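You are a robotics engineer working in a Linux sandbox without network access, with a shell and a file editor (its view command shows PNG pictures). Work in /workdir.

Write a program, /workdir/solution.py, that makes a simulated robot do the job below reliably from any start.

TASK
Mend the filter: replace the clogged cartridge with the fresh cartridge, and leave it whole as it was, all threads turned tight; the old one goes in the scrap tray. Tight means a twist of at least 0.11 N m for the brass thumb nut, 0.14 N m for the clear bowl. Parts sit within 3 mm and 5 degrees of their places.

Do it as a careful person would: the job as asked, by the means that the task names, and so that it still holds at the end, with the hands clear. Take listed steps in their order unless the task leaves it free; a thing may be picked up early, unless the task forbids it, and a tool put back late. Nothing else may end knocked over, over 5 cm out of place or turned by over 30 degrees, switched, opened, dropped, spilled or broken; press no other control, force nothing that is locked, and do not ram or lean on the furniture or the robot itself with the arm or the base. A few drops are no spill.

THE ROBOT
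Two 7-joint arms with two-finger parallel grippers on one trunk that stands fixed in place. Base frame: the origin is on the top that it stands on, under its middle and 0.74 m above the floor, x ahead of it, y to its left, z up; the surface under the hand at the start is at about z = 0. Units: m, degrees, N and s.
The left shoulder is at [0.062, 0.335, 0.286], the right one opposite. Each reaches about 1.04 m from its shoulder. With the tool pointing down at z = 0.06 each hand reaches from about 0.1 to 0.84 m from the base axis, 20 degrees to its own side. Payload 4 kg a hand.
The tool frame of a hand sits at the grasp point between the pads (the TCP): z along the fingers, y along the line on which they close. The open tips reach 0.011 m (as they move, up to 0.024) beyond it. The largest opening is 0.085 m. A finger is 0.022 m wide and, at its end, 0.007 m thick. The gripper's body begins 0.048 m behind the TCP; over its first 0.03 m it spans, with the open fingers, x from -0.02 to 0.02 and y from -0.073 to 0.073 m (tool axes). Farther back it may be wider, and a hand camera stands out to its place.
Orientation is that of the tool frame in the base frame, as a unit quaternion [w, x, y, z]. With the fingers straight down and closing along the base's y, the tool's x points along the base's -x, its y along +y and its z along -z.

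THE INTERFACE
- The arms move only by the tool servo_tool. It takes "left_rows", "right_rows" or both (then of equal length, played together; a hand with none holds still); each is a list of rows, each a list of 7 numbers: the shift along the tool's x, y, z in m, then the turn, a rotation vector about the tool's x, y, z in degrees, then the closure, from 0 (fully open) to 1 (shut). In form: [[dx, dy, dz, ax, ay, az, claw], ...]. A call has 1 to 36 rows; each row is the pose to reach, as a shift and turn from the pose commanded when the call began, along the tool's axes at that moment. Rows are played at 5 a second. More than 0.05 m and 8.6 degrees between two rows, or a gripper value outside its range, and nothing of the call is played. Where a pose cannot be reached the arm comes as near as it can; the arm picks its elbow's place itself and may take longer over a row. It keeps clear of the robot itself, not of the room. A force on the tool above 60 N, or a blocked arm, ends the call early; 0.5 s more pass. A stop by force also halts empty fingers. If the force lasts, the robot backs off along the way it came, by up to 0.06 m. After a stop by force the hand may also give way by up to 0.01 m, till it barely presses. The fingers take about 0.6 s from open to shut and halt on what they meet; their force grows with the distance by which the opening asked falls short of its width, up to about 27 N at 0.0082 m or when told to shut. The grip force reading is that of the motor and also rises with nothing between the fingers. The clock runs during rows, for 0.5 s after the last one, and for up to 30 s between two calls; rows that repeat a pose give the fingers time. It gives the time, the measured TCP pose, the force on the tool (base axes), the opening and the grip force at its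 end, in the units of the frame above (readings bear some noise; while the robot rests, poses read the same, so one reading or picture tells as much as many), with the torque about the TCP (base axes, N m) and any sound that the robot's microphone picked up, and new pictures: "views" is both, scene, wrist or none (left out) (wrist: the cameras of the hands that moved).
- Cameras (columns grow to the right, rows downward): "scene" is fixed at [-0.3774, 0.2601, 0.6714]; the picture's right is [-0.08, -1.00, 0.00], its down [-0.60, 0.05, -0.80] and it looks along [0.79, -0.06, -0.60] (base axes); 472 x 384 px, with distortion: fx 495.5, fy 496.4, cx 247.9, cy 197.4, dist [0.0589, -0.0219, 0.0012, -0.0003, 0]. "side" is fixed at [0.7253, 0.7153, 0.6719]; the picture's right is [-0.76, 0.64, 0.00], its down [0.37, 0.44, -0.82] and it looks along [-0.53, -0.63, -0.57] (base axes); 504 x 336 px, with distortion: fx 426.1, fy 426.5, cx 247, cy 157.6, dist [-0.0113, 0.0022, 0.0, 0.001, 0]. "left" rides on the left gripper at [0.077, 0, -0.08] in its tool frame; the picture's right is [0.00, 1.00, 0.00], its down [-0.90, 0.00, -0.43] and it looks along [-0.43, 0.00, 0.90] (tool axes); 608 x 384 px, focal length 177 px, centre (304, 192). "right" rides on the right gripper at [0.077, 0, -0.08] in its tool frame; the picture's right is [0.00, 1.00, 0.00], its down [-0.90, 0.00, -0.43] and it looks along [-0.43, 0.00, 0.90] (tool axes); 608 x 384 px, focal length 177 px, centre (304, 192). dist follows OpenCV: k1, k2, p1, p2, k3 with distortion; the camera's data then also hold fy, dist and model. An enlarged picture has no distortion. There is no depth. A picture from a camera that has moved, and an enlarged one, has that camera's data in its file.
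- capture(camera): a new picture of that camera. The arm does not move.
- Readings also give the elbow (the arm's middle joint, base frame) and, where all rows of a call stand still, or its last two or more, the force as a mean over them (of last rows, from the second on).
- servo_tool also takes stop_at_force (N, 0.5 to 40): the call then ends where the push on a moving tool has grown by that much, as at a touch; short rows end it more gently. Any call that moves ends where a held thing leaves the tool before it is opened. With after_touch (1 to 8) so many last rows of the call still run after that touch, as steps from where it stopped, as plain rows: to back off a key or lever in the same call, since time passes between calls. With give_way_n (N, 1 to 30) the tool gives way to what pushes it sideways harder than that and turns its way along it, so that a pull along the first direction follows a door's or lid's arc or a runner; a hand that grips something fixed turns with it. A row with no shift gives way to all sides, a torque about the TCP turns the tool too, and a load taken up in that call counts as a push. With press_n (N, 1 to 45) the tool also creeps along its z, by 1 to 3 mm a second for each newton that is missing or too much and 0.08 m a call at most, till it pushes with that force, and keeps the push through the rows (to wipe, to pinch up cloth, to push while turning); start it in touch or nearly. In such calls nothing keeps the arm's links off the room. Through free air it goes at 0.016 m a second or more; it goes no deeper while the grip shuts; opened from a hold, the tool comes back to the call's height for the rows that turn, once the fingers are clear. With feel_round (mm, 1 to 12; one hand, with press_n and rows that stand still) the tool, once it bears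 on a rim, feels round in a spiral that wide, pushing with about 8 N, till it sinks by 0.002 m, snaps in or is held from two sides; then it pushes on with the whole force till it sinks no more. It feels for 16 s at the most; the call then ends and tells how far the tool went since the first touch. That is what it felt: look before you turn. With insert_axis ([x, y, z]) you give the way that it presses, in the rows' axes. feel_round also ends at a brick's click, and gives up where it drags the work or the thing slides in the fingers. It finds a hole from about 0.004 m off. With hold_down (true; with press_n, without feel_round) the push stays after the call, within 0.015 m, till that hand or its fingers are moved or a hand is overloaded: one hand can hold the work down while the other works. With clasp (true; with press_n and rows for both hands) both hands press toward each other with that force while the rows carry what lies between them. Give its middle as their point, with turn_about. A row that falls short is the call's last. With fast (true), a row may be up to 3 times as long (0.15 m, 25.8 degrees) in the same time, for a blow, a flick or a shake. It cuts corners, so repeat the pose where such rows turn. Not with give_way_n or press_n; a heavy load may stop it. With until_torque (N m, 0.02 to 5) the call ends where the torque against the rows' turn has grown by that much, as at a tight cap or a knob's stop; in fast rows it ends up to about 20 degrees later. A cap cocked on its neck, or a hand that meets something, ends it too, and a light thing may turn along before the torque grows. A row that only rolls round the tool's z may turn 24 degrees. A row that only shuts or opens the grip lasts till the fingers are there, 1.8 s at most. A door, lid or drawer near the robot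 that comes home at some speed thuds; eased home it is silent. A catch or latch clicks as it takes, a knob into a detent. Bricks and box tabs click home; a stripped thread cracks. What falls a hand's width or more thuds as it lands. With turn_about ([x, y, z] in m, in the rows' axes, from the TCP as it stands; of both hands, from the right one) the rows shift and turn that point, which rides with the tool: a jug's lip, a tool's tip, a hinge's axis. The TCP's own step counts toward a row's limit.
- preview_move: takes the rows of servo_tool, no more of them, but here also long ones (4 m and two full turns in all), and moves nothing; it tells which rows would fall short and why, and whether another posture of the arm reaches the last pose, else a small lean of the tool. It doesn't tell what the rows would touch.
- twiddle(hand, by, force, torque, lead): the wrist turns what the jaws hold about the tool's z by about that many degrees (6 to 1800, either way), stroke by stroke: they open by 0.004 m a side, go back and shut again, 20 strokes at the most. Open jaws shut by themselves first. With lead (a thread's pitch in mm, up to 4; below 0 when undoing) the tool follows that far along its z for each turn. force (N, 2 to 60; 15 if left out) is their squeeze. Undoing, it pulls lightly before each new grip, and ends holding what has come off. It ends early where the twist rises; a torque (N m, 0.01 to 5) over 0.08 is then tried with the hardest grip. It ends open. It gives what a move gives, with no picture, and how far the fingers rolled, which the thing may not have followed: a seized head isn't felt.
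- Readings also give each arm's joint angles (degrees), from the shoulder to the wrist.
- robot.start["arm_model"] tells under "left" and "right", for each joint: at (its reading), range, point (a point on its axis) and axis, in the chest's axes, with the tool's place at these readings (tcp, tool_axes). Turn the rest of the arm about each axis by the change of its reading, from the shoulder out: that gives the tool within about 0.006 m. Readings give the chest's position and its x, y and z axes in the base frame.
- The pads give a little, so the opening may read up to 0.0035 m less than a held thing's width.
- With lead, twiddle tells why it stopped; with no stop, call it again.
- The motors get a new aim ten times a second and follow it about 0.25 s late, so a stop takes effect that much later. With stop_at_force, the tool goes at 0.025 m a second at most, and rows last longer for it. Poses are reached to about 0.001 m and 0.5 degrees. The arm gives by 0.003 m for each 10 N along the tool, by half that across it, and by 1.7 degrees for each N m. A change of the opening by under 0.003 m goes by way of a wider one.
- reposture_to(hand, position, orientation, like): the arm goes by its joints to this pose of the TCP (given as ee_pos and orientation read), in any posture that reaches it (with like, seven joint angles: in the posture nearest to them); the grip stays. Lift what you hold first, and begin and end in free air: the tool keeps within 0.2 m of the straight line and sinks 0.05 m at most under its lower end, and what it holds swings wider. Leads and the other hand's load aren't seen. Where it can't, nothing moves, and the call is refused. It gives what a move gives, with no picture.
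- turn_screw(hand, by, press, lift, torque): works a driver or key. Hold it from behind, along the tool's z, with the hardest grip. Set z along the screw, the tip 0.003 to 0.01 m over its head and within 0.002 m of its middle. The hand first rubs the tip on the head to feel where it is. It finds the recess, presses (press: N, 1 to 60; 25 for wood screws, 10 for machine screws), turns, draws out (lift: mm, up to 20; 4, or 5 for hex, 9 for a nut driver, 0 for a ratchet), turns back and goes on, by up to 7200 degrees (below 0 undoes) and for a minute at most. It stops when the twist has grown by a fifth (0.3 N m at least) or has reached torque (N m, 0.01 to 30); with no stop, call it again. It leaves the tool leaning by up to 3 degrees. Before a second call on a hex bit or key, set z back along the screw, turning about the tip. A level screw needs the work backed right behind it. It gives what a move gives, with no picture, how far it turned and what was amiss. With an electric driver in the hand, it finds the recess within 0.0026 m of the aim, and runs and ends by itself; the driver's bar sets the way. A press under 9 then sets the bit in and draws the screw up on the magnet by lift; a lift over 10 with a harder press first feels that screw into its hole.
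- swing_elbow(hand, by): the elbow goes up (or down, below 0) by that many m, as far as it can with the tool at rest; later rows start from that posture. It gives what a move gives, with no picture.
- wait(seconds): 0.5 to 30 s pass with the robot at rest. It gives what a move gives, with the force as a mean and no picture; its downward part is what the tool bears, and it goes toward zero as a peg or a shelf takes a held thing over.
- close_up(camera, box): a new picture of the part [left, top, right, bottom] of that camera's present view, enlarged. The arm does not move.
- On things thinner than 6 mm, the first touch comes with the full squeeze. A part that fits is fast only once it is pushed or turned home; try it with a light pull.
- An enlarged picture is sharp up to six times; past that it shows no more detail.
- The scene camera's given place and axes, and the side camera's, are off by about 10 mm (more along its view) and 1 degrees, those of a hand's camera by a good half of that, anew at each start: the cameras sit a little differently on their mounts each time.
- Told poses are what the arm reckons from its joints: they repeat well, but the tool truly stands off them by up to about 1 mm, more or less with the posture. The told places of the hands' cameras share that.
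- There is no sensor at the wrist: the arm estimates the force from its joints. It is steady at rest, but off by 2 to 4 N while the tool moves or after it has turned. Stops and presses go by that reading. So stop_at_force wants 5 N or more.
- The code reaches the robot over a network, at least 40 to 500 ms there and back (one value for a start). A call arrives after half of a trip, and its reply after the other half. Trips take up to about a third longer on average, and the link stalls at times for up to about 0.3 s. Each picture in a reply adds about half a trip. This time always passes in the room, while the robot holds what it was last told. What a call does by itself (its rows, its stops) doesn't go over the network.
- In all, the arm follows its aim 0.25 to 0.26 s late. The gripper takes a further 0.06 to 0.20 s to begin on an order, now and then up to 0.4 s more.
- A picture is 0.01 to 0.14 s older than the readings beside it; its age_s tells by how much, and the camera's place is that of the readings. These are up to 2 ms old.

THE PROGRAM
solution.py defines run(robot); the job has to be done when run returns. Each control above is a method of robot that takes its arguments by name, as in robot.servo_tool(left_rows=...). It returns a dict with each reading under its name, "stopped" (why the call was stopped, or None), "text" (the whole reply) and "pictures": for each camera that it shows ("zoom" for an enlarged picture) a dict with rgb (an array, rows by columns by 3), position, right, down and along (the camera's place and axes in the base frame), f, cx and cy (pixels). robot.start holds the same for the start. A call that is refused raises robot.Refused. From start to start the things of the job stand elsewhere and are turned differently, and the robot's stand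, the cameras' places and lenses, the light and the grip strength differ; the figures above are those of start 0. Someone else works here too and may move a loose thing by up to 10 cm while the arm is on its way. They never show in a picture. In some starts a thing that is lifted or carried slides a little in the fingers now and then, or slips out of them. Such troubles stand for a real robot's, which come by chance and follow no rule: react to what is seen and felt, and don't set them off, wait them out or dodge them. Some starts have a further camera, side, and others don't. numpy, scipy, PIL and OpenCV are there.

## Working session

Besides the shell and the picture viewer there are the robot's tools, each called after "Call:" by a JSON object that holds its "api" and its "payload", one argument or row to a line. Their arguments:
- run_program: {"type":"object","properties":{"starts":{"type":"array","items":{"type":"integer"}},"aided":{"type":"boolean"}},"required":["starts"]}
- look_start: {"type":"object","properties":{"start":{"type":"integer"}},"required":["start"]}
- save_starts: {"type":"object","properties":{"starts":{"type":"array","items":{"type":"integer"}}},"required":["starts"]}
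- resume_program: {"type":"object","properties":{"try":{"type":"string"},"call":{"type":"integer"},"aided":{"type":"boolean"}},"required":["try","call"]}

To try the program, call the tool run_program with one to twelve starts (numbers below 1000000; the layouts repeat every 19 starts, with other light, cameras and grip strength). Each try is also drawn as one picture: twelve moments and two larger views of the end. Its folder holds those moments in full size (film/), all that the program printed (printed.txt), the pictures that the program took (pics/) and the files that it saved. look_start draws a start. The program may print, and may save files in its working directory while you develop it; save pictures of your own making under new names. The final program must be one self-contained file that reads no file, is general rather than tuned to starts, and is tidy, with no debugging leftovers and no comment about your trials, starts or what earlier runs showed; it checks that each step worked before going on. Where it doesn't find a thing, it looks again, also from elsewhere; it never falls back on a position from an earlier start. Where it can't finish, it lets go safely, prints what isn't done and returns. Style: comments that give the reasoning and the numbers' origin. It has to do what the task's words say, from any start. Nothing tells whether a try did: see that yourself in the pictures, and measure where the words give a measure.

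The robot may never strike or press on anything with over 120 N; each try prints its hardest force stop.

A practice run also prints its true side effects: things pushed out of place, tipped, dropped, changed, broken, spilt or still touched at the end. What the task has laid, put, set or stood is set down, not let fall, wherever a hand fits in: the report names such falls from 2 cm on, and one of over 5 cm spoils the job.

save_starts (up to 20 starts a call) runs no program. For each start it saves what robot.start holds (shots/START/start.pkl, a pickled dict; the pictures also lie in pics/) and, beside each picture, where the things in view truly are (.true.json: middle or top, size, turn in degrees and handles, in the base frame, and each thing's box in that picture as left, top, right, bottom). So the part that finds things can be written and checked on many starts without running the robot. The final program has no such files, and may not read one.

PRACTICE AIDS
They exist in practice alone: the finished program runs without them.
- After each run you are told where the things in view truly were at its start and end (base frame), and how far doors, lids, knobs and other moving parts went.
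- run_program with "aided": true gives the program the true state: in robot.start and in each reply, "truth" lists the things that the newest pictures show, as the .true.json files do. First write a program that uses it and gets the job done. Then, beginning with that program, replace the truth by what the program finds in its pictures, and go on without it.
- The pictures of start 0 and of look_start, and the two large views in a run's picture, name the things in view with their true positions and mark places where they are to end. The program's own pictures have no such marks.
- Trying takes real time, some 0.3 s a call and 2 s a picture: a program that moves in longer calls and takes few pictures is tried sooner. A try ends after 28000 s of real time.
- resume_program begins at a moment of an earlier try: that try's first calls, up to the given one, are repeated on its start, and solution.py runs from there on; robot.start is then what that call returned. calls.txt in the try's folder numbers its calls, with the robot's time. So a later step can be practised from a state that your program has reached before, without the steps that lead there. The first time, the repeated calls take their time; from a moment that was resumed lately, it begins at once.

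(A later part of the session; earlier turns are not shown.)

```bash
cd /workdir; cat src/e_job.py
```

```text
# ------------------------------------------------------------------- the job

ATTEMPTS = 10               # for each step
STROKE = 2 * MOST_ROLL
SPARE = 0.018               # the fingers open this much wider than a part, where there is room
LEAST_SPARE = 0.008


def crowding(gap):
    """The cost of a stance that leaves this gap: none from 15 mm on, steep under 2 mm."""
    return ramp(gap, 0.015, 0.002) + np.maximum(0.002 - gap, 0) / 0.002


def resting_lean(skew):
    """The most nearly upright way (0, 90, -90 or 180 degrees of lean) to put down a part that
    sits askew in the fingers. Its lean is its skew less the tool's pitch."""
    leans = 0, 90, -90
    return np.select([np.abs(wrap(skew - lean - np.mean(PITCHES))) <= np.ptp(PITCHES) / 2 + 8 for lean in leans], leans, 180)


class Job:
    def __init__(self, robot):
        # The hand that starts in front of the trunk is the one over the work.
        hands = sorted(("left", "right"), key=lambda hand: abs(robot.start[f"{hand}_ee_pos"][1]))
        self.arm, self.idle_arm = (Arm(robot, hand) for hand in hands)
        self.robot = robot
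        self.camera = Camera(self.arm)
        self.bench = Bench()
        self.part = None  # the part being worked on
        self.hold = None  # its pose in the tool frame, while the arm is laden
        self.mishaps = 0
        self.to_do = [("take off the clear bowl", BOWL, self.put_aside),
                      ("take off the brass thumb nut", NUT, self.put_aside),
                      ("put the clogged cartridge in the scrap tray", CLOGGED, self.put_in_tray),
                      ("put the fresh cartridge on the filter", FRESH, self.slip_on),
                      ("screw the brass thumb nut tight", NUT, self.screw_on),
                      ("screw the clear bowl tight", BOWL, self.screw_on)]

    def work(self):
        self.persist("move the other arm aside", self.park_idle_arm)
        self.persist("find the filter and the tray", self.survey)
        while self.to_do:
            title, self.part, deliver = self.to_do[0]
            self.persist(title, lambda: self.handle(deliver))
            self.to_do.pop(0)

    def attempt(self, title, action):
        try:
            action()
        except (Mishap, self.robot.Refused) as trouble:
            print(f"{title}: {trouble}")
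            self.mishaps += 1
            return False
        return True

    def persist(self, title, action):
        if not any(self.attempt(title, action) for _ in range(ATTEMPTS)):
            raise Stuck(f"could not {title}")

    def handle(self, deliver):
        if self.arm.laden:  # still held after a mishap: a new grip is the cure
            self.get_rid()
            if deliver == self.put_aside and not self.bench.is_on_filter(self.part):
                return
        if self.part not in self.bench.parts:
            self.find()
        if self.part.lead and self.bench.is_on_filter(self.part):
            self.unscrew()
        else:
            self.pick_up()
        deliver()

    def get_rid(self):
        """Empty the hand: a part that its thread holds stays there, any other goes on the table."""
        if self.comes_off():
            self.put_aside()
        else:
            self.release()

    def withdraw(self):
        """Leave nothing in the hand, and the hand well above the work."""
        for action in (self.get_rid, self.lower_and_release):
            if self.arm.laden:
                self.attempt(f"let go of the {self.part.name}", action)
        self.attempt("lift the hand clear", lambda: self.arm.rise(ALOFT))

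    # ---- getting about

    def balls(self):
        hand = hand_balls(self.arm.reading("opening"))
        return np.vstack([hand, load_balls(self.part, self.hold)]) if self.arm.laden else hand

    def route(self, goal, room):
        """The way across from over here to over the goal, 12 mm above what is mapped and above
        any part that someone may have moved. No higher: what slips from low down stays near."""
        path, balls = self.arm.sweep(goal), self.balls()
        lifts = np.arange(0, 0.35, 0.005)
        trials = path.moved(np.outer(lifts - 0.012, UP)[:, None])
        gaps = clearance(room, trials, balls)
        lowest = trials.place[..., 2] + np.min(path.axes[:, 2] @ balls[:, :3].T - balls[:, 3], axis=1)
        fine = (gaps >= np.minimum(gaps[-1], 0.008)) & (lowest > (FRESH if self.arm.laden else BOWL).height)
        return path.moved(np.outer(ndimage.maximum_filter1d(lifts[fine.argmax(axis=0)], 5), UP))

    def travel(self, goal):
        arm, route = self.arm, self.route(goal, self.bench.room())
        arm.rise(route.place[0, 2])
        arm.cross(route, 0.02 if arm.laden else 0.035)
        if length(arm.place - goal.place) > 0.002:
            arm.move(goal, 0.02)

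    def manageable(self, stances, room):
        """Which stances the arm reaches, with room for its elbow (0.05 thick) to drift 30 degrees."""
        return self.arm.reaches(stances) & np.all([room(self.arm.elbow(stances, swing)) > 0.05 for swing in (-30, 30)], axis=0)

    def choose(self, costs, stances, entries, exits):
        """The index of the cheapest stance that the arm can get to by its entry and leave by its exit."""
        room = self.bench.room()
        costs = costs + (self.arm.roll(stances) / 200) ** 2
        costs[~(self.manageable(stances, room) & self.manageable(entries, room))] = np.inf
        for _ in range(40):
            best = costs.argmin()
            if np.isinf(costs[best]):
                break
            stance, entry = stances.select(best), entries.select(best)
            if self.arm.can_follow(self.route(entry, room).then(entry, stance, exits.select(best))):
                return best
            costs[(length(stances.place - stance.place) < 0.06) & (np.abs(stances.pitch - stance.pitch) < 5)
                  & (np.abs(wrap(stances.heading - stance.heading)) < 25)] = np.inf
        raise Mishap("the arm cannot get there")

    def over_filter(self):
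        """Stand over the filter with the last joint centred."""
        self.travel(self.arm.rolled(self.bench.filter + UP * 0.17, 0))

    def park_idle_arm(self):
        arm = self.idle_arm
        arm.rise(0.45)
        place = arm.shoulder * FLAT + 0.24 * level(45 * arm.side) + UP * 0.5
        roll = np.clip(-arm.side * arm.reading("joint angles")[6], -MOST_ROLL, MOST_ROLL)
        arm.move(arm.sweep(arm.rolled(place, roll)))

    # ---- looking

    def survey(self):
        """Find the filter, calibrate the camera on its nut, and map the bench."""
        arm, camera, bench = self.arm, self.camera, self.bench
        arm.rise(0.38)
        views = []
        elsewhere = 0.06 * level(140 * self.mishaps) * (self.mishaps > 0)
        for x, y, roll in ((0.30, 0.0, 130), (0.25, 0.10, 40), (0.30, 0.0, -50), (0.22, -0.02, -135)):
            place = np.array([x, -arm.side * y, 0.38]) + elsewhere
            arm.move(arm.sweep(arm.rolled(place, -arm.side * roll, pitch=10)))
            views.append(camera.picture())
        camera.learn_table(views)

        # The leaflet has a picture of the nut, so make sure before going down to it.
        nut = find_nut(views)
        arm.move(arm.sweep(arm.rolled(nut * FLAT + UP * ALOFT, arm.side * MOST_ROLL)))
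        if fit(NUT, [camera.close_up(nut, 0.05)], Pose(nut, UP), (0.008, 0.008, 0))[0] < SEEN:
            raise Mishap("the nut is not to be seen")

        # Near and far, and off to the sides, to tell a shift of the camera from a turn.
        close_ups = []
        for roll, z, x, y in ((-135, 0.30, 0, 0.05), (-135, 0.16, 0, 0), (-45, 0.16, -0.03, 0.04), (-45, 0.26, 0, 0),
                              (45, 0.16, 0, 0), (45, 0.20, -0.03, -0.05), (135, 0.28, 0, 0), (135, 0.16, 0, 0)):
            stance = arm.rolled(nut * FLAT + UP * z, -arm.side * roll)
            aside = stance.moved(stance.axes @ [x, y, 0])
            arm.move(arm.sweep(aside if length((aside.place - arm.shoulder) * FLAT) > REACH[0] else stance))
            views.append(camera.picture())
            close_ups.append(camera.close_up(nut, 0.035))
        bench.filter = camera.calibrate(close_ups, nut) * FLAT
        bench.tray = find_tray(views[:4])
        if bench.tray is None:
            raise Mishap("the tray is not to be seen")
        for view in views:
            bench.carve(view)
        bench.parts = {part: part.standing(bench.filter + UP * part.seat) for part in (CLOGGED, NUT, BOWL)}

        blue = np.mean([view.shows("blue", GRID + UP * FRESH.height) for view in views[:4]], axis=0)
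        for score, pose in guesses(FRESH, views[:4], GRID[(blue > 0.3) & bench.table], 1, UP[None]):
            if score > SEEN:  # if not, it is searched for when it is needed
                bench.parts[FRESH] = pose

    def circle(self, target):
        """Go to three places aloft that see the target from different sides, about 25 degrees
        off the vertical, and pause at each."""
        offsets = np.arange(-0.3, 0.31, 0.05)
        x, y, heading = combinations(offsets, offsets, np.arange(0, 360, 30))
        places = target * FLAT + np.column_stack([x, y, np.full_like(x, ALOFT)])
        stances = Stance(places, heading, np.zeros_like(x))
        eyes = (places + 0.077 * level(heading)) * FLAT
        ahead = np.sum((target - places) * level(heading), axis=1)
        costs = 10 * np.abs(length(eyes - target * FLAT) - 0.18)
        costs += crowding(clearance(self.bench.room(), stances, self.balls()) - 0.02)
        costs[np.abs(ahead) > 0.15] = np.inf  # behind the fingers, or out of the picture
        for _ in range(3):
            best = self.choose(costs, stances, stances, stances)
            self.travel(stances.select(best))
            yield
            costs += 3 * ramp(length(eyes - eyes[best]), 0.28, 0)

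    def find(self):
        """Look for the part, first round the hand and then farther and farther afield."""
        part, bench = self.part, self.bench
        self.arm.open_to(WIDEST)
        last_seen = self.arm.place * FLAT
        self.arm.rise(0.15)
        for target in (last_seen, *(bench.filter + 0.25 * level(angle) for angle in (-90, 90, 180, 0))):
            views = [self.camera.picture() for _ in self.circle(target)]
            others = [pose.middle for pose in bench.parts.values()]
            for _, guess in guesses(part, views, bench.floors(views), 4):
                if all(length(guess.middle - other) > 0.02 for other in others) and self.inspect(guess):
                    return
            if part is BOWL and target is last_seen and self.feel_for_bowl():
                return
        raise Stuck(f"the {part.name} is nowhere to be seen")

    def feel_for_bowl(self):
        """Against the black head the bowl's ring does not show, so there it is felt for. The
        fingers close to less than its width, but not as far as the cartridge."""
        arm = self.arm
        self.over_filter()
        arm.creep(self.on_axis(BOWL.loose_seat, 0))
        arm.open_to(BOWL.width - 0.01)
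        if arm.reading("opening") > BOWL.width - 0.005:
            self.bench.parts[BOWL] = BOWL.standing(self.bench.filter + UP * BOWL.loose_seat)
        arm.open_to(WIDEST)
        return BOWL in self.bench.parts

    def inspect(self, guess):
        """Look at a likely place from three sides; if the part is there, note how it lies."""
        part = self.part
        views = [self.camera.close_up(guess.middle, part.height / 2 + 0.04) for _ in self.circle(guess.middle)]
        score, pose = locate(part, views, guess)
        if score > SEEN:
            self.bench.parts[part] = pose
        return score > SEEN

    def confirm(self, within):
        """See that the part still is where it was; returns by how little it is off."""
        part = self.part
        before = self.bench.parts.pop(part)
        view = self.camera.close_up(before.middle, part.height / 2 + 0.03)
        score, pose = fit(part, [view], before, (0.005, 0.005, 0))
        if score < STILL_THERE:
            raise Mishap("it is no longer where it was")
        if part is NUT:  # from so near, its collar adds 0.06 or more when it is on top
            other_score, other = fit(part, [view], Pose(before.middle, -before.axis), (0.005, 0.005, 0))
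            pose = other if other_score > score + 0.04 else pose
        self.bench.parts[part] = pose
        if length(pose.middle - before.middle) > within or pose.axis @ before.axis < 0:
            raise Mishap("it is not quite as it was")
        return pose.middle - before.middle

    def held_pose(self):
        return Pose(self.arm.place + self.arm.axes @ self.hold.middle, self.arm.axes @ self.hold.axis)

    @property
    def skew(self):
        """How far the held part's top leans from the wrist toward the camera."""
        return np.degrees(np.arctan2(self.hold.axis[0], -self.hold.axis[2]))

    def check_hold(self):
        """See whether the nut has slid or turned in the fingers. One view tells depth less well than
        the grip was aimed, so a new pose is believed only where it matches clearly better. The
        long parts are seen too nearly end on for this; a slide of theirs shows when they touch."""
        if self.part is not NUT:
            return
        arm, pose = self.arm, self.held_pose()
        view = self.camera.close_up(pose.middle, 0.028)
        fits = [fit(NUT, [view], pose, (0.002 * wide, 0.0005, 0.003 * wide), (0, 5 * wide, 0), arm.axes)
                for wide in (1, 3)]
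        score, seen = max(fits, key=lambda found: found[0])
        match = matcher(NUT, [view], pose.middle, 0.0013)
        if score > SEEN and match(*seen)[0] > 1.25 * match(*pose)[0]:
            self.hold = Pose((seen.middle - arm.place) @ arm.axes * [1, 0, 1], seen.axis @ arm.axes)

    def check_home(self):
        """See from above that the part sits on the filter's axis at the height of its seat."""
        part = self.part
        home = part.standing(self.bench.filter + UP * part.seat)
        self.over_filter()
        score, pose = fit(part, [self.camera.close_up(home.middle, 0.045)], home, (0.0004, 0.0004, 0.004))
        if score < STILL_THERE or abs(pose.middle[2] - home.middle[2]) > 0.004:
            del self.bench.parts[part]
            raise Mishap("it is not seen on its seat")

    # ---- taking hold

    def grip(self):
        part, arm = self.part, self.arm
        pose = self.bench.parts.pop(part)
        arm.open_to(0)
        if abs(arm.reading("opening") - part.width) > 0.005:  # the pads give by up to 3.5 mm
            arm.open_to(part.width + SPARE)
            raise Mishap("the fingers did not close on it")
        # Closing centres the part between the pads and squares it to them.
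        middle, axis = np.array([pose.middle - arm.place, pose.axis]) @ arm.axes * [1, 0, 1]
        self.hold = Pose(middle, axis / length(axis))
        arm.laden = True

    def release(self, spare=SPARE):
        self.bench.parts[self.part] = self.held_pose()
< truncated lines 305-309 >
...is best;
        failing that, a grip from which it can be put down more nearly upright."""
        part = self.part
        middle, axis = self.bench.parts[part]
        heading, pitch, end = combinations(bearing(axis) + np.arange(0, 360, 10), np.arange(PITCHES[0], PITCHES[1] + 1, 5),
                                           [1, -1] if part.reversible else [1])
        axes = np.outer(end, axis)
        stances = Stance(middle + part.pinch * axes, heading, pitch).backed(part.ahead)
        floor = max(middle[2] - part.depth(axis), 0)
        too_low = floor + 0.003 + tip_depth(part.width, pitch) - stances.place[:, 2]
        stances = stances.moved(np.outer(np.maximum(too_low, 0), UP))

        room, balls = self.bench.room(without=part), hand_balls(part.width + LEAST_SPARE)
        gaps = np.min([clearance(room, stances.backed(back), balls) for back in (0, 0.02, 0.05, 0.08)], axis=0)
        skew = wrap(np.degrees(np.arctan2(np.sum(axes * level(heading), axis=1), axes[:, 2])) + pitch)
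        askance = np.abs(level(heading + 90) @ axis)  # the sine of its angle to the pads
        costs = crowding(gaps) + 10 * askance + 2 * ramp(np.abs(skew), 0, 5) + np.abs(pitch) / 100
        costs += np.abs(resting_lean(skew)) / 45 + np.abs(self.setting_pitch(skew) - wrap(skew - resting_lean(skew))) / 10
        costs[(askance > 0.3) | (gaps < -0.015)] = np.inf
        best = self.choose(costs, stances, stances.backed(0.08), stances.moved(UP * 0.08))
        self.bench.parts[part] = Pose(middle, axes[best])
        return stances.select(best), part.width + np.clip(LEAST_SPARE + 2 * gaps[best] - 0.006, LEAST_SPARE, SPARE)

    @staticmethod
    def setting_pitch(skew):
        return np.clip(wrap(skew - resting_lean(skew)), *PITCHES)

    def pick_up(self):
        arm = self.arm
        stance, opening = self.plan_grasp()
        self.travel(stance.backed(0.08))
        arm.open_to(opening)
        stance = stance.moved(self.confirm(0.006))
        # Someone may move it while the hand comes, so look again with the tips just short of it.
        arm.creep(stance.backed(self.part.width * 0.7 + 0.012))
        stance = stance.moved(self.confirm(0.003))
        arm.follow(stance, 0.005, stop_at_force=GUARD)
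        if length(arm.place - stance.place) > 0.004:
            del self.bench.parts[self.part]
            arm.move(arm.stance.backed(0.04))
            raise Mishap("the fingers met something on their way to it")
        self.grip()

    # ---- putting down

    def carrying(self, middles, heading, pitch):
        """The stances that bring the held part's middle to those places."""
        stances = Stance(middles, heading, pitch)
        return stances.moved(-stances.axes @ self.hold.middle)

    def resting_on(self, floors, heading, pitch):
        """The stances in which the held part, or else a fingertip, just touches the floor points."""
        stances = self.carrying(floors, heading, pitch)
        rise = np.maximum(self.part.depth(stances.axes @ self.hold.axis),
                          floors[..., 2] + tip_depth(self.part.width, pitch) - stances.place[..., 2])
        return stances.moved(np.multiply.outer(rise, UP))

    def touch_down(self, floor, heading, pitch):
        """Lower the part till it bears; says whether that was on the floor point. It may have slid
        down in the fingers a little, while anything in the way is at least as thick as the nut."""
        arm, stance = self.arm, self.resting_on(floor, heading, pitch)
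        touched = arm.follow(stance.moved(UP * 0.012), 0.005, stop_at_force=GUARD)
        touched = touched or arm.follow(stance._replace(place=stance.place * FLAT), 0.002, stop_at_force=6)
        early = arm.place[2] - stance.place[2]
        if early > 0.003:  # should it touch as early at the next place, that will be right
            self.hold = self.hold._replace(middle=self.hold.middle - early * UP @ arm.axes)
        return bool(touched) and early < 0.01

    def let_go(self):
        self.release()
        self.arm.move(self.arm.stance.backed(self.part.width * 0.7 + 0.03), 0.015)

    def lower_and_release(self):
        self.arm.follow(self.arm.stance.moved(-UP * self.arm.place[2]), 0.004, stop_at_force=6)
        self.let_go()

    def plan_spot(self):
        """A bare place near the filter with room to put the part down and to take it again."""
        part, bench, room = self.part, self.bench, self.bench.room()
        spots = GRID[::3, ::3][ndimage.binary_erosion(bench.table, iterations=12)[::3, ::3]]
        margins = np.minimum(room(spots), -bench.tray.inset(spots)) - max(part.width, part.height) / 2
        usable = (margins > 0.005) & (length(spots - bench.filter) < 0.35) & (spots[:, 0] > 0.08)
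        spots, margins = spots[usable], margins[usable]
        costs = 6 * length(spots - bench.filter) + 2 * ramp(margins, 0.045, 0.005)
        for pose in bench.parts.values():  # leave room for the hand at the other parts too
            costs += 2 * ramp(length(spots - pose.middle * FLAT), 0.12, 0.06)

        index, heading = combinations(np.arange(len(spots)), np.arange(0, 360, 20))
        pitch = np.full(len(index), self.setting_pitch(self.skew))
        stances = self.resting_on(spots[index], heading, pitch)
        next_pitch = {0: 0, 90: PITCHES[0]}.get(int(resting_lean(self.skew)), PITCHES[1])
        again = stances._replace(pitch=np.full(len(index), next_pitch))
        balls = hand_balls(part.width + SPARE)
        costs = costs[index] + sum(crowding(clearance(room, s, balls) - 0.01) for s in (stances, again))
        costs[~(self.manageable(again, room) & self.manageable(again.backed(0.08), room))] = np.inf
        best = self.choose(costs, stances, stances.moved(UP * 0.06), stances.backed(0.06))
        return spots[index[best]], stances.select(best)

    def put_aside(self):
        part = self.part
        spot, stance = self.plan_spot()
        self.travel(stance.moved(UP * 0.06))
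        skew = self.skew
        self.check_hold()
        if abs(wrap(self.skew - skew)) > 15:
            raise Mishap("it has turned in the fingers")
        if not self.touch_down(spot, stance.heading, self.setting_pitch(self.skew)):
            self.bench.bad_spots.append(spot)
            raise Mishap("it did not come to rest on the table")
        lean = np.radians(resting_lean(self.skew))
        axis = np.cos(lean) * UP + np.sin(lean) * level(stance.heading)
        self.let_go()
        self.bench.parts[part] = Pose(self.bench.parts[part].middle * FLAT + UP * part.depth(axis), axis)
        self.confirm(0.015)

    def look_for_tray(self):
        """The tray is loose, so it is looked for anew whenever it matters."""
        tray = find_tray([self.camera.picture()])
        tray = tray or find_tray([self.camera.picture() for _ in self.circle(self.bench.tray.middle)])
        if tray is None:
            raise Mishap("the tray is not to be seen")
        self.bench.tray = tray

    def plan_tray_spot(self):
        """Upright in the tray's middle if the arm reaches that; else off the middle, leaning or lying."""
        tray = self.bench.tray
        along, heading, lean = combinations(np.linspace(-0.03, 0.03, 5), np.arange(0, 360, 15),
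                                            [0, -10, 10, -20, 20, -30, 30, -90, 90])
        spots = tray.middle + np.outer(along, level(tray.yaw)) + UP * TRAY_FLOOR
        pitch = wrap(self.skew - lean)
        stances = self.resting_on(spots, heading, pitch)
        balls = np.vstack([hand_balls(self.part.width + SPARE), load_balls(self.part, self.hold)])
        costs = crowding(clearance(self.bench.room(), stances, balls)) + 20 * np.abs(along) + np.sqrt(np.abs(lean) / 10)
        costs[(pitch < PITCHES[0]) | (pitch > PITCHES[1])] = np.inf
        best = self.choose(costs, stances, stances.moved(UP * 0.06), stances.backed(0.06))
        return spots[best], stances.select(best)

    def put_in_tray(self):
        bench = self.bench
        inside = TRAY_WALL + self.part.width / 2
        for _ in range(4):
            spot, stance = self.plan_tray_spot()
            self.travel(stance.moved(UP * 0.06))
            self.look_for_tray()
            if bench.tray.inset(spot) < inside + 0.012 or self.arm.place[2] > stance.place[2] + 0.07:
                continue
            landed = self.touch_down(spot, stance.heading, stance.pitch)
            bench.tray = find_tray([self.camera.picture()]) or bench.tray
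            if landed and bench.tray.inset(spot) > inside - CELL:
                break
        else:
            raise Mishap("it did not come to rest in the tray")
        self.let_go()
        self.arm.rise(0.16)
        # Standing or lying, a cartridge shows 100 square mm (four cells) or more of its blue caps.
        view = self.camera.picture()
        bench.tray = find_tray([view]) or bench.tray
        if np.sum(view.shows("blue", GRID + UP * TRAY_RIM)[bench.tray.inset(GRID) > 0]) < 3:
            del bench.parts[self.part]
            raise Mishap("it is not seen in the tray")

    # ---- work on the filter

    def on_axis(self, foot, roll):
        """The stance for gripping the part when it stands on the filter with its foot that high."""
        part = self.part
        return self.arm.rolled(self.bench.filter + UP * (foot + part.height / 2 + part.pinch + part.ahead), roll)

    def regrip(self, foot, roll):
        """Open, roll round the part and take it again."""
        arm, stance = self.arm, self.on_axis(foot, roll)
        self.release()
        self.bench.parts[self.part] = self.part.standing(self.bench.filter + UP * foot)
        arm.spin(arm.roll(arm.stance) - roll)
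        if length(arm.place - stance.place) > 0.0012:  # poses are reached to about a millimetre
            arm.move(stance)
        self.grip()

    def comes_off(self):
        """Pull by 5 mm. A free part follows; a thread holds it, and the arm gives at about 10 N."""
        if self.arm.nudge(-0.005) > 0.0025:
            return True
        self.arm.nudge(0.005)
        return False

    def unscrew(self):
        """Undo the part in long strokes, rising with its thread, and end holding it."""
        part, arm = self.part, self.arm
        foot = self.bench.parts[part].middle[2] - part.height / 2
        self.over_filter()
        arm.open_to(part.width + SPARE)
        arm.spin(MOST_ROLL)
        arm.creep(self.on_axis(foot, -MOST_ROLL))
        self.grip()
        for _ in range(int(part.turns * 360 / STROKE) + 5):  # some to spare, should the pads slip
            arm.spin(-STROKE, part.lead, self.hold.middle * FLAT)
            foot += part.lead * STROKE / 360
            if foot > part.loose_seat + part.lead / 10 and self.comes_off():
                return
            foot = min(foot, part.loose_seat)
            self.regrip(foot, -MOST_ROLL)
        raise Mishap("it does not come off its thread")

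    def held_square(self):
        slid = self.hold.middle - [0, 0, self.part.pinch + self.part.ahead]
        return abs(self.skew) < 4 and length(slid) < 0.005

    def lower_onto_filter(self, roll):
        """Bring the part down the filter's axis till it bears on its seat or its thread."""
        part, arm = self.part, self.arm

        def at(foot, roll=roll):
            stance = arm.rolled(self.bench.filter + UP * foot, roll)
            return stance.moved(-stance.axes @ (self.hold.middle - self.hold.axis * part.height / 2))

        def too_high():
            return arm.place[2] - at(part.loose_seat).place[2]

        for _ in range(4):  # each new grip from the table rights it by up to a quarter turn
            if not self.held_square():
                self.put_aside()
                self.pick_up()
        above = NUT.seat + NUT.height + 0.012
        if self.held_square():
            self.travel(at(above, 0))
            arm.move(at(above))  # rolled from the middle, the elbow swings equally to both sides
            self.check_hold()
        if not self.held_square():
            raise Mishap("it does not sit square in the fingers")
        arm.follow(at(part.loose_seat - 0.008), 0.003, stop_at_force=8)
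        arm.press(8)
        # On the stud's tip the nut stands 4 mm too high or more, and the cartridge 64 mm.
        leeway = 0.0025 if part is NUT else 0.025
        if too_high() > leeway:
            arm.press(8, feel_round=4)
        if too_high() > leeway:
            raise Mishap("it does not go down onto the filter")
        if too_high() > 0.0025:
            # It has slid in the fingers or caught on the neck. Being round the stud it cannot
            # fall, so new grips from two sides may square and centre it where it is.
            for turn in (90, 0):
                self.regrip(part.loose_seat, roll - turn)

    def slip_on(self):
        self.lower_onto_filter(0)
        self.let_go()
        self.check_home()

    def screw_on(self):
        part, arm = self.part, self.arm
        self.lower_onto_filter(MOST_ROLL)
        # A light push during the first stroke makes the thread take. The part is let go of
        # only once a pull has shown that it did.
        arm.spin(STROKE, about=self.hold.middle * FLAT, press_n=5)
        arm.nudge(-5 / STIFFNESS)
        if self.comes_off():
            raise Mishap("its thread did not take")
        # Long strokes feel the twist only coarsely, so they end a quarter turn short of tight.
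        left, stiff = part.turns * 360 - STROKE, False
        while left > 100 and not stiff:
            self.regrip(part.seat + part.lead * left / 360, MOST_ROLL)
            stiff = arm.spin(min(STROKE, left - 90), part.lead, self.hold.middle * FLAT, until_torque=0.5)
            left -= MOST_ROLL - arm.roll(arm.stance)
        self.regrip(part.seat + part.lead * left / 360, 60)
        self.release()
        if self.tighten() < left - 75:
            raise Mishap("its thread bound before it was home")
        self.bench.parts[part] = part.standing(self.bench.filter + UP * part.seat)
        if part is NUT:
            self.check_home()

    def tighten(self):
        """Turn to the torque till a further try meets it with next to no turn; returns the whole turn."""
        part, arm = self.part, self.arm
        turned = []
        for _ in range(8):
            arm.reply = self.robot.twiddle(hand=arm.hand, by=540, lead=1000 * part.lead, force=25, torque=part.torque)
            turned.append(abs(arm.reply["fingers rolled"]))
            if "torque asked for" in (arm.reply["stopped"] or "") and turned[-1] < 15:
                arm.open_to(part.width + SPARE)
                return sum(turned)
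        raise Mishap("it does not get tight")


def run(robot):
    job = Job(robot)
    try:
        job.work()
        print("The filter is mended: fresh cartridge in, nut and bowl tight, old cartridge in the tray.")
    except Stuck as reason:
        print(f"Stopped: {reason}. Not done: {'; '.join(title for title, _, _ in job.to_do)}.")
    finally:
        job.withdraw()
```

```bash
cd /workdir; sed -n 298,314p src/e_job.py; cat dev/spy.py; cat dev/stress.py; cat dev/cfg.py; cat dev/pr.sh dev/ls.sh; cat dev/scores.py; cat dev/t_loc.py; cat dev/t_find.py; ls dev
```

```text
        # Closing centres the part between the pads and squares it to them.
        middle, axis = np.array([pose.middle - arm.place, pose.axis]) @ arm.axes * [1, 0, 1]
        self.hold = Pose(middle, axis / length(axis))
        arm.laden = True

    def release(self, spare=SPARE):
        self.bench.parts[self.part] = self.held_pose()
        self.arm.laden = False
        self.arm.open_to(self.part.width + spare)

    def plan_grasp(self):
        """The stance to grip the part in and the opening to come with. Along its axis is best;
        failing that, a grip from which it can be put down more nearly upright."""
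        part = self.part
        middle, axis = self.bench.parts[part]
        heading, pitch, end = combinations(bearing(axis) + np.arange(0, 360, 10), np.arange(PITCHES[0], PITCHES[1] + 1, 5),
                                           [1, -1] if part.reversible else [1])

# ---- development harness (not part of the final program) ----
import pickle as _pickle, traceback as _tb, sys as _sys
class Spy:
    def __init__(s, robot):
        s._r = robot; s.start = robot.start; s.Refused = robot.Refused; s.n = 0; s.shots = []; s.T = {}; s.last = robot.start; s.hand = 'right'
        s.log = open('log.txt', 'w'); s._truth(robot.start); s.tag = ''
    def _truth(s, r):
        s.T.update({t['name']: t for t in r.get('truth', []) if 'centre' in t})
    def __getattr__(s, name):
        f = getattr(s._r, name)
        def g(**k):
            r = f(**k); s.n += 1; s._truth(r)
            h = k.get('hand') or ('left' if 'left_rows' in k else 'right' if 'right_rows' in k else s.hand); s.hand = h
            where = '>'.join(x.name for x in _tb.extract_stack()[:-1] if x.filename == g.__code__.co_filename and x.name not in ('run', '_run', 'servo', 'follow', '<listcomp>'))
            extra = ' | '.join(l for l in r['text'].split('\n') if not l.startswith(('left_', 'right_', 'chest', 'time_s', 'left joints', 'right joints')) and 'of its own' not in l)
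            extra = extra.replace("the force on the tool changed by as much as was asked; the commanded pose now lies on the row's line, as far along as the tool got", 'TOUCH')
            opts = {a: b for a, b in k.items() if not a.endswith('_rows') and a not in ('hand', 'box', 'camera')}
            line = f"{s.n} {where} {name if name != 'servo_tool' else len(k.get(h + '_rows'))} {opts or ''}"
            if h + '_ee_pos' in r:
                s.last = r; w, x, y, z = r[h + '_orientation']; R = Rotation.from_quat([x, y, z, w]).as_matrix()
                line += f" t={r['time_s']} p={r[h + '_ee_pos']} hd={(np.degrees(np.arctan2(R[1, 1], R[0, 1])) + 270) % 360 - 180:.0f} tilt={np.degrees(np.arccos(min(1, -R[2, 2]))):.1f} F={r[h + '_force']} o={r[h + '_opening']} gf={r[h + '_finger_force']} q={[round(v) for v in r[h + '_joint angles']]} el={[round(v, 2) for v in r[h + '_elbow']]}"
            print(line, extra, file=s.log, flush=True)
            for c, p in r.get('pictures', {}).items():
                q = {a: b for a, b in p.items() if a != 'rgb'}; q['png'] = cv2.imencode('.png', p['rgb'])[1].tobytes()
                s.shots.append(dict(n=s.n, cam=k.get('camera', c), zoom=c == 'zoom', pic=q, where=where, tag=s.tag, truth=dict(s.T), hand=h,
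                                    read={a: b for a, b in s.last.items() if a.startswith(('left_', 'right_', 'time'))}))
            return r
        return g
_run = run
def run(robot):
    s = Spy(robot)
    import builtins
    def pr(*a, **k):
        if 'file' not in k: builtins.print('##', *a, file=s.log, flush=True)
        builtins.print(*a, **k)
    globals()['print'] = pr; globals()['_spy'] = s
    _fit = fit
    def logged_fit(part, views, guess, *a, **k):
        score, pose = _fit(part, views, guess, *a, **k); t = s.T.get(part.name)
        builtins.print(f"   FIT {_tb.extract_stack()[-2].name} {part.name} {score:.2f} at {np.round(pose.middle, 4)} ax {np.round(pose.axis, 2)} moved {np.round(1000 * (pose.middle - guess.middle), 1)}",
                       f"ERR {np.round(1000 * (pose.middle - t['centre']), 1)} tilt {t.get('tilt')}" if t else '', file=s.log, flush=True)
        return score, pose
    globals()['fit'] = logged_fit
    if '_hook' in globals(): _hook(s)
    try:
        _run(s)
    except Exception:
        print(_tb.format_exc())
    finally:
        _pickle.dump(s.shots, open('shots.pkl', 'wb')); s.log.close()
        builtins.print(' ' * 2600)

# ---- stress harness: opens the fingers on the way, to practise the recoveries ----
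def _hook(spy):
    seed = int(abs(spy.start['pictures']['scene']['f']) * 1000 + np.sum(spy.start['pictures']['scene']['rgb'][::50, ::50])) + _SALT
    rng = np.random.default_rng(seed)
    steps = list(rng.choice(6, _DROPS, replace=False, p=np.array(_ODDS) / np.sum(_ODDS)))
    print('STRESS steps', sorted(int(s) for s in steps))
    travel = Job.travel
    def dropping_travel(self, goal):
        step = 6 - len(self.to_do); arm = self.arm
        if arm.laden and step in steps and length((goal.place - arm.place) * FLAT) > 0.05:
            steps.remove(step)
            route = self.route(goal, self.bench.room()); top = route.place[0, 2]
            share = rng.uniform(-0.35, 1.0)
            if share < 0:
                arm.rise(top + share / 0.35 * (top - arm.place[2] - 0.01))
            else:
                arm.rise(top); arm.cross(route.select(slice(0, 1 + int(share * 31))), 0.02)
            print('STRESS drop', self.part.name, 'step', step, 'at', np.round(self.held_pose().middle, 3))
            arm.laden = False; arm.claw = float(1 - (self.part.width + 0.003) / WIDEST)
            way = (goal.place - arm.place) * FLAT; way = way / max(length(way), 0.06) * (share > 0) * 0.015 + UP * 0.004
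            arm.servo([[*(k * way @ arm.axes), 0, 0, 0] for k in (1, 2, 3, 4)])
            arm.laden = True; arm.open_to(0)
            arm.laden = False
            raise Mishap('stress: still between the fingers')
        travel(self, goal)
    Job.travel = dropping_travel
_SALT, _DROPS, _ODDS = 0, 2, [3, 1, 2, 2, 1, 3]
#!/bin/bash
for d in $(ls -d /workdir/runs/$1_* | sort -t t -k4 -n); do echo "== ${d##*/}"; grep -v '^ *$' $d/printed.txt | cut -c1-200 | uniq -c; done; date
#!/bin/bash
# short log: no travelling
W=${W:-200} /workdir/dev/lg.sh "$@" | grep -v "preview_move every\|cross>move [0-9]* t=[^a-z]*p=[^a-z]*hd=[^a-z]*tilt=[^a-z]*o=[0-9. ]*$\|close_up close_up\|swing_elbow\|circle\|travel>.*o=[0-9. ]*$\|capture taken" | sed "s/ F=\[[^]]*\]//; s/{'stop_at_force': \([0-9]*\)}/f\1/; s/ t=[0-9.]*//"
import sys,re,glob,numpy as np,collections
D=collections.defaultdict(list)
for pat in sys.argv[1:]:
  for f in glob.glob(f'/workdir/runs/{pat}_*/log.txt'):
    for l in open(f):
        m=re.search(r'FIT (\S+) (.*?) (-?\d\.\d\d) at.*ERR \[(.*?)\]',l)
        if m and m[1] not in('inspect','calibrate'):
            e=np.array(m[4].split(),float); D[m[1],m[2]].append((float(m[3]),np.linalg.norm(e[:2]),e[2],f.split('/')[-2]))
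for k,v in sorted(D.items()):
    ok=sorted(x for x in v if x[1]<8); bad=[x for x in v if x[1]>=8]
    print(k,len(ok),'scores low',[(x[0],x[3][-3:]) for x in ok[:3]],'med %.2f'%np.median([x[0] for x in ok]),'xy err med %.1f max %.1f'%(np.median([x[1] for x in ok]),max(x[1] for x in ok)),'z %.1f..%.1f'%(min(x[2] for x in ok),max(x[2] for x in ok)),'| absent',sorted(x[0] for x in bad)[-6:])
from t_insp import *
import os
from dataclasses import replace
from multiprocessing import Pool
cv2.setNumThreads(1)
def centre(V):
    A=np.zeros((3,3)); b=np.zeros(3)
    for v in V:
        p=v.picture; d=v.axes@[(304-p['cx'])/p['f'],(192-p['cy'])/p['f'],1]; d/=length(d); M=np.eye(3)-np.outer(d,d); A+=M; b+=M@v.eye
    return np.linalg.solve(A,b)
exec(open('dev/variants.py').read())
def one(a):
    d,name,g,cam=a; c=blank_camera(*cam); P=PARTS[name]
    V=[View(pic(s),c) for s in g]; m=centre(V); T=g[2]['truth'][P.name]; ax=UP if abs(m[2]-P.height/2)<abs(m[2]-P.width/2) else level(0.)
    if m[2]<.06: m[2]=P.depth(ax)
    out=f"{d[5:]:12s} {g[0]['n']:3d} {P.name[:7]} off {1000*length(m-T['centre']):4.0f} z {T['centre'][2]:.3f} t{T.get('tilt'):3} |"
    for Q in VARIANTS.get(name,[P]):
        t=time.time(); sc,p=locate(Q,V,Pose(m,ax)); out+=f" {sc:.2f} e{1000*length(p.middle-T['centre']):5.1f} t{np.degrees(np.arccos(p.axis[2])):3.0f} |"
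    return out+' %.1fs'%(time.time()-t)
if __name__=='__main__':
    jobs=[(d,P.name,g,cams[d]) for d,P,g,c in inspections(sys.argv[2:]) if sys.argv[1] in P.name and (not os.environ.get("NEAR") or length(centre([View(pic(s),c) for s in g])-g[2]["truth"][P.name]["centre"])<.1)]
    with Pool(2) as p: print('\n'.join(p.map(one,jobs)))
from rv import *
import re,os
from dataclasses import replace
from multiprocessing import Pool
cv2.setNumThreads(1)
exec(open('dev/variants.py').read())
cams=pickle.load(open('dev/cams.pkl','rb'))
def bench_of(d,S,c):
    sv=[s for s in S if 'survey' in s['where']]; V=[View(pic(s),c) for s in sv if not s['zoom']]
    b=Bench(); b.filter=np.array(sv[-1]['truth'][NUT.name]['centre'])*FLAT; b.tray=find_tray(V[:4])
    f='/tmp/sight_'+d[5:]+'.npz'
    if os.path.exists(f): b.sightings=np.load(f)['s']
    else:
        for v in V: b.carve(v)
        np.savez_compressed(f,s=b.sightings)
    return b
def one(d):
    L=open(d+'/log.txt').read(); out=[]
    if 'find>picture' not in L: return ''
    S=load(d); c=blank_camera(*cams[d]); I=[s for s in S if s['where'].endswith('find>picture')]; b=None
    for i in range(0,min(len(I)-2,15),3):
        g=I[i:i+3]; m=re.search(r'\n%d .*? FIT inspect (.*?) -?\d\.\d\d at'%g[2]['n'],L.replace('FIT locate','FIT inspect'),re.S)
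        if not m or sys.argv[1] not in m[1]: continue
        P=PARTS[m[1]]; b=b or bench_of(d,S,c); V=[View(pic(s),c) for s in g]; T=g[2]['truth'][P.name]; fl=b.floors(V)
        o=f"{d[5:]:12s} {g[0]['n']:3d} {P.name[:5]} z {T['centre'][2]:.3f} t{T['tilt']:3} |"
        for Q in VARIANTS.get(P.name,[P])[:2]:
            o+=' '.join(f"{sc:.2f}/{1000*length(p.middle-T['centre']):<3.0f}" for sc,p in guesses(Q,V,fl,4))+' |'
        out.append(o+'\n')
    return ''.join(out)
if __name__=='__main__':
    with Pool(2) as p: print(''.join(p.map(one,[d for pat in sys.argv[2:] for d in sorted(glob.glob(f'runs/{pat}*'))],1)))
aided0.py
build.sh
cams.pkl
cfg.py
col.py
data.py
ed.py
events.py
last.sh
lg.sh
lib0.py
ls.sh
mkcache.py
mont.py
motion0.py
ortho.py
pr.sh
rv.py
scores.py
spy.py
src_v1
src_v2
stress.py
sum0.py
t_b.py
t_cal.py
t_carve.py
t_dim.py
t_find.py
t_fit.py
t_flip.py
t_ik.py
t_insp.py
t_loc.py
t_lost.py
t_maps.py
t_survey.py
t_tray.py
t_walls.py
v.py
variants.py
```

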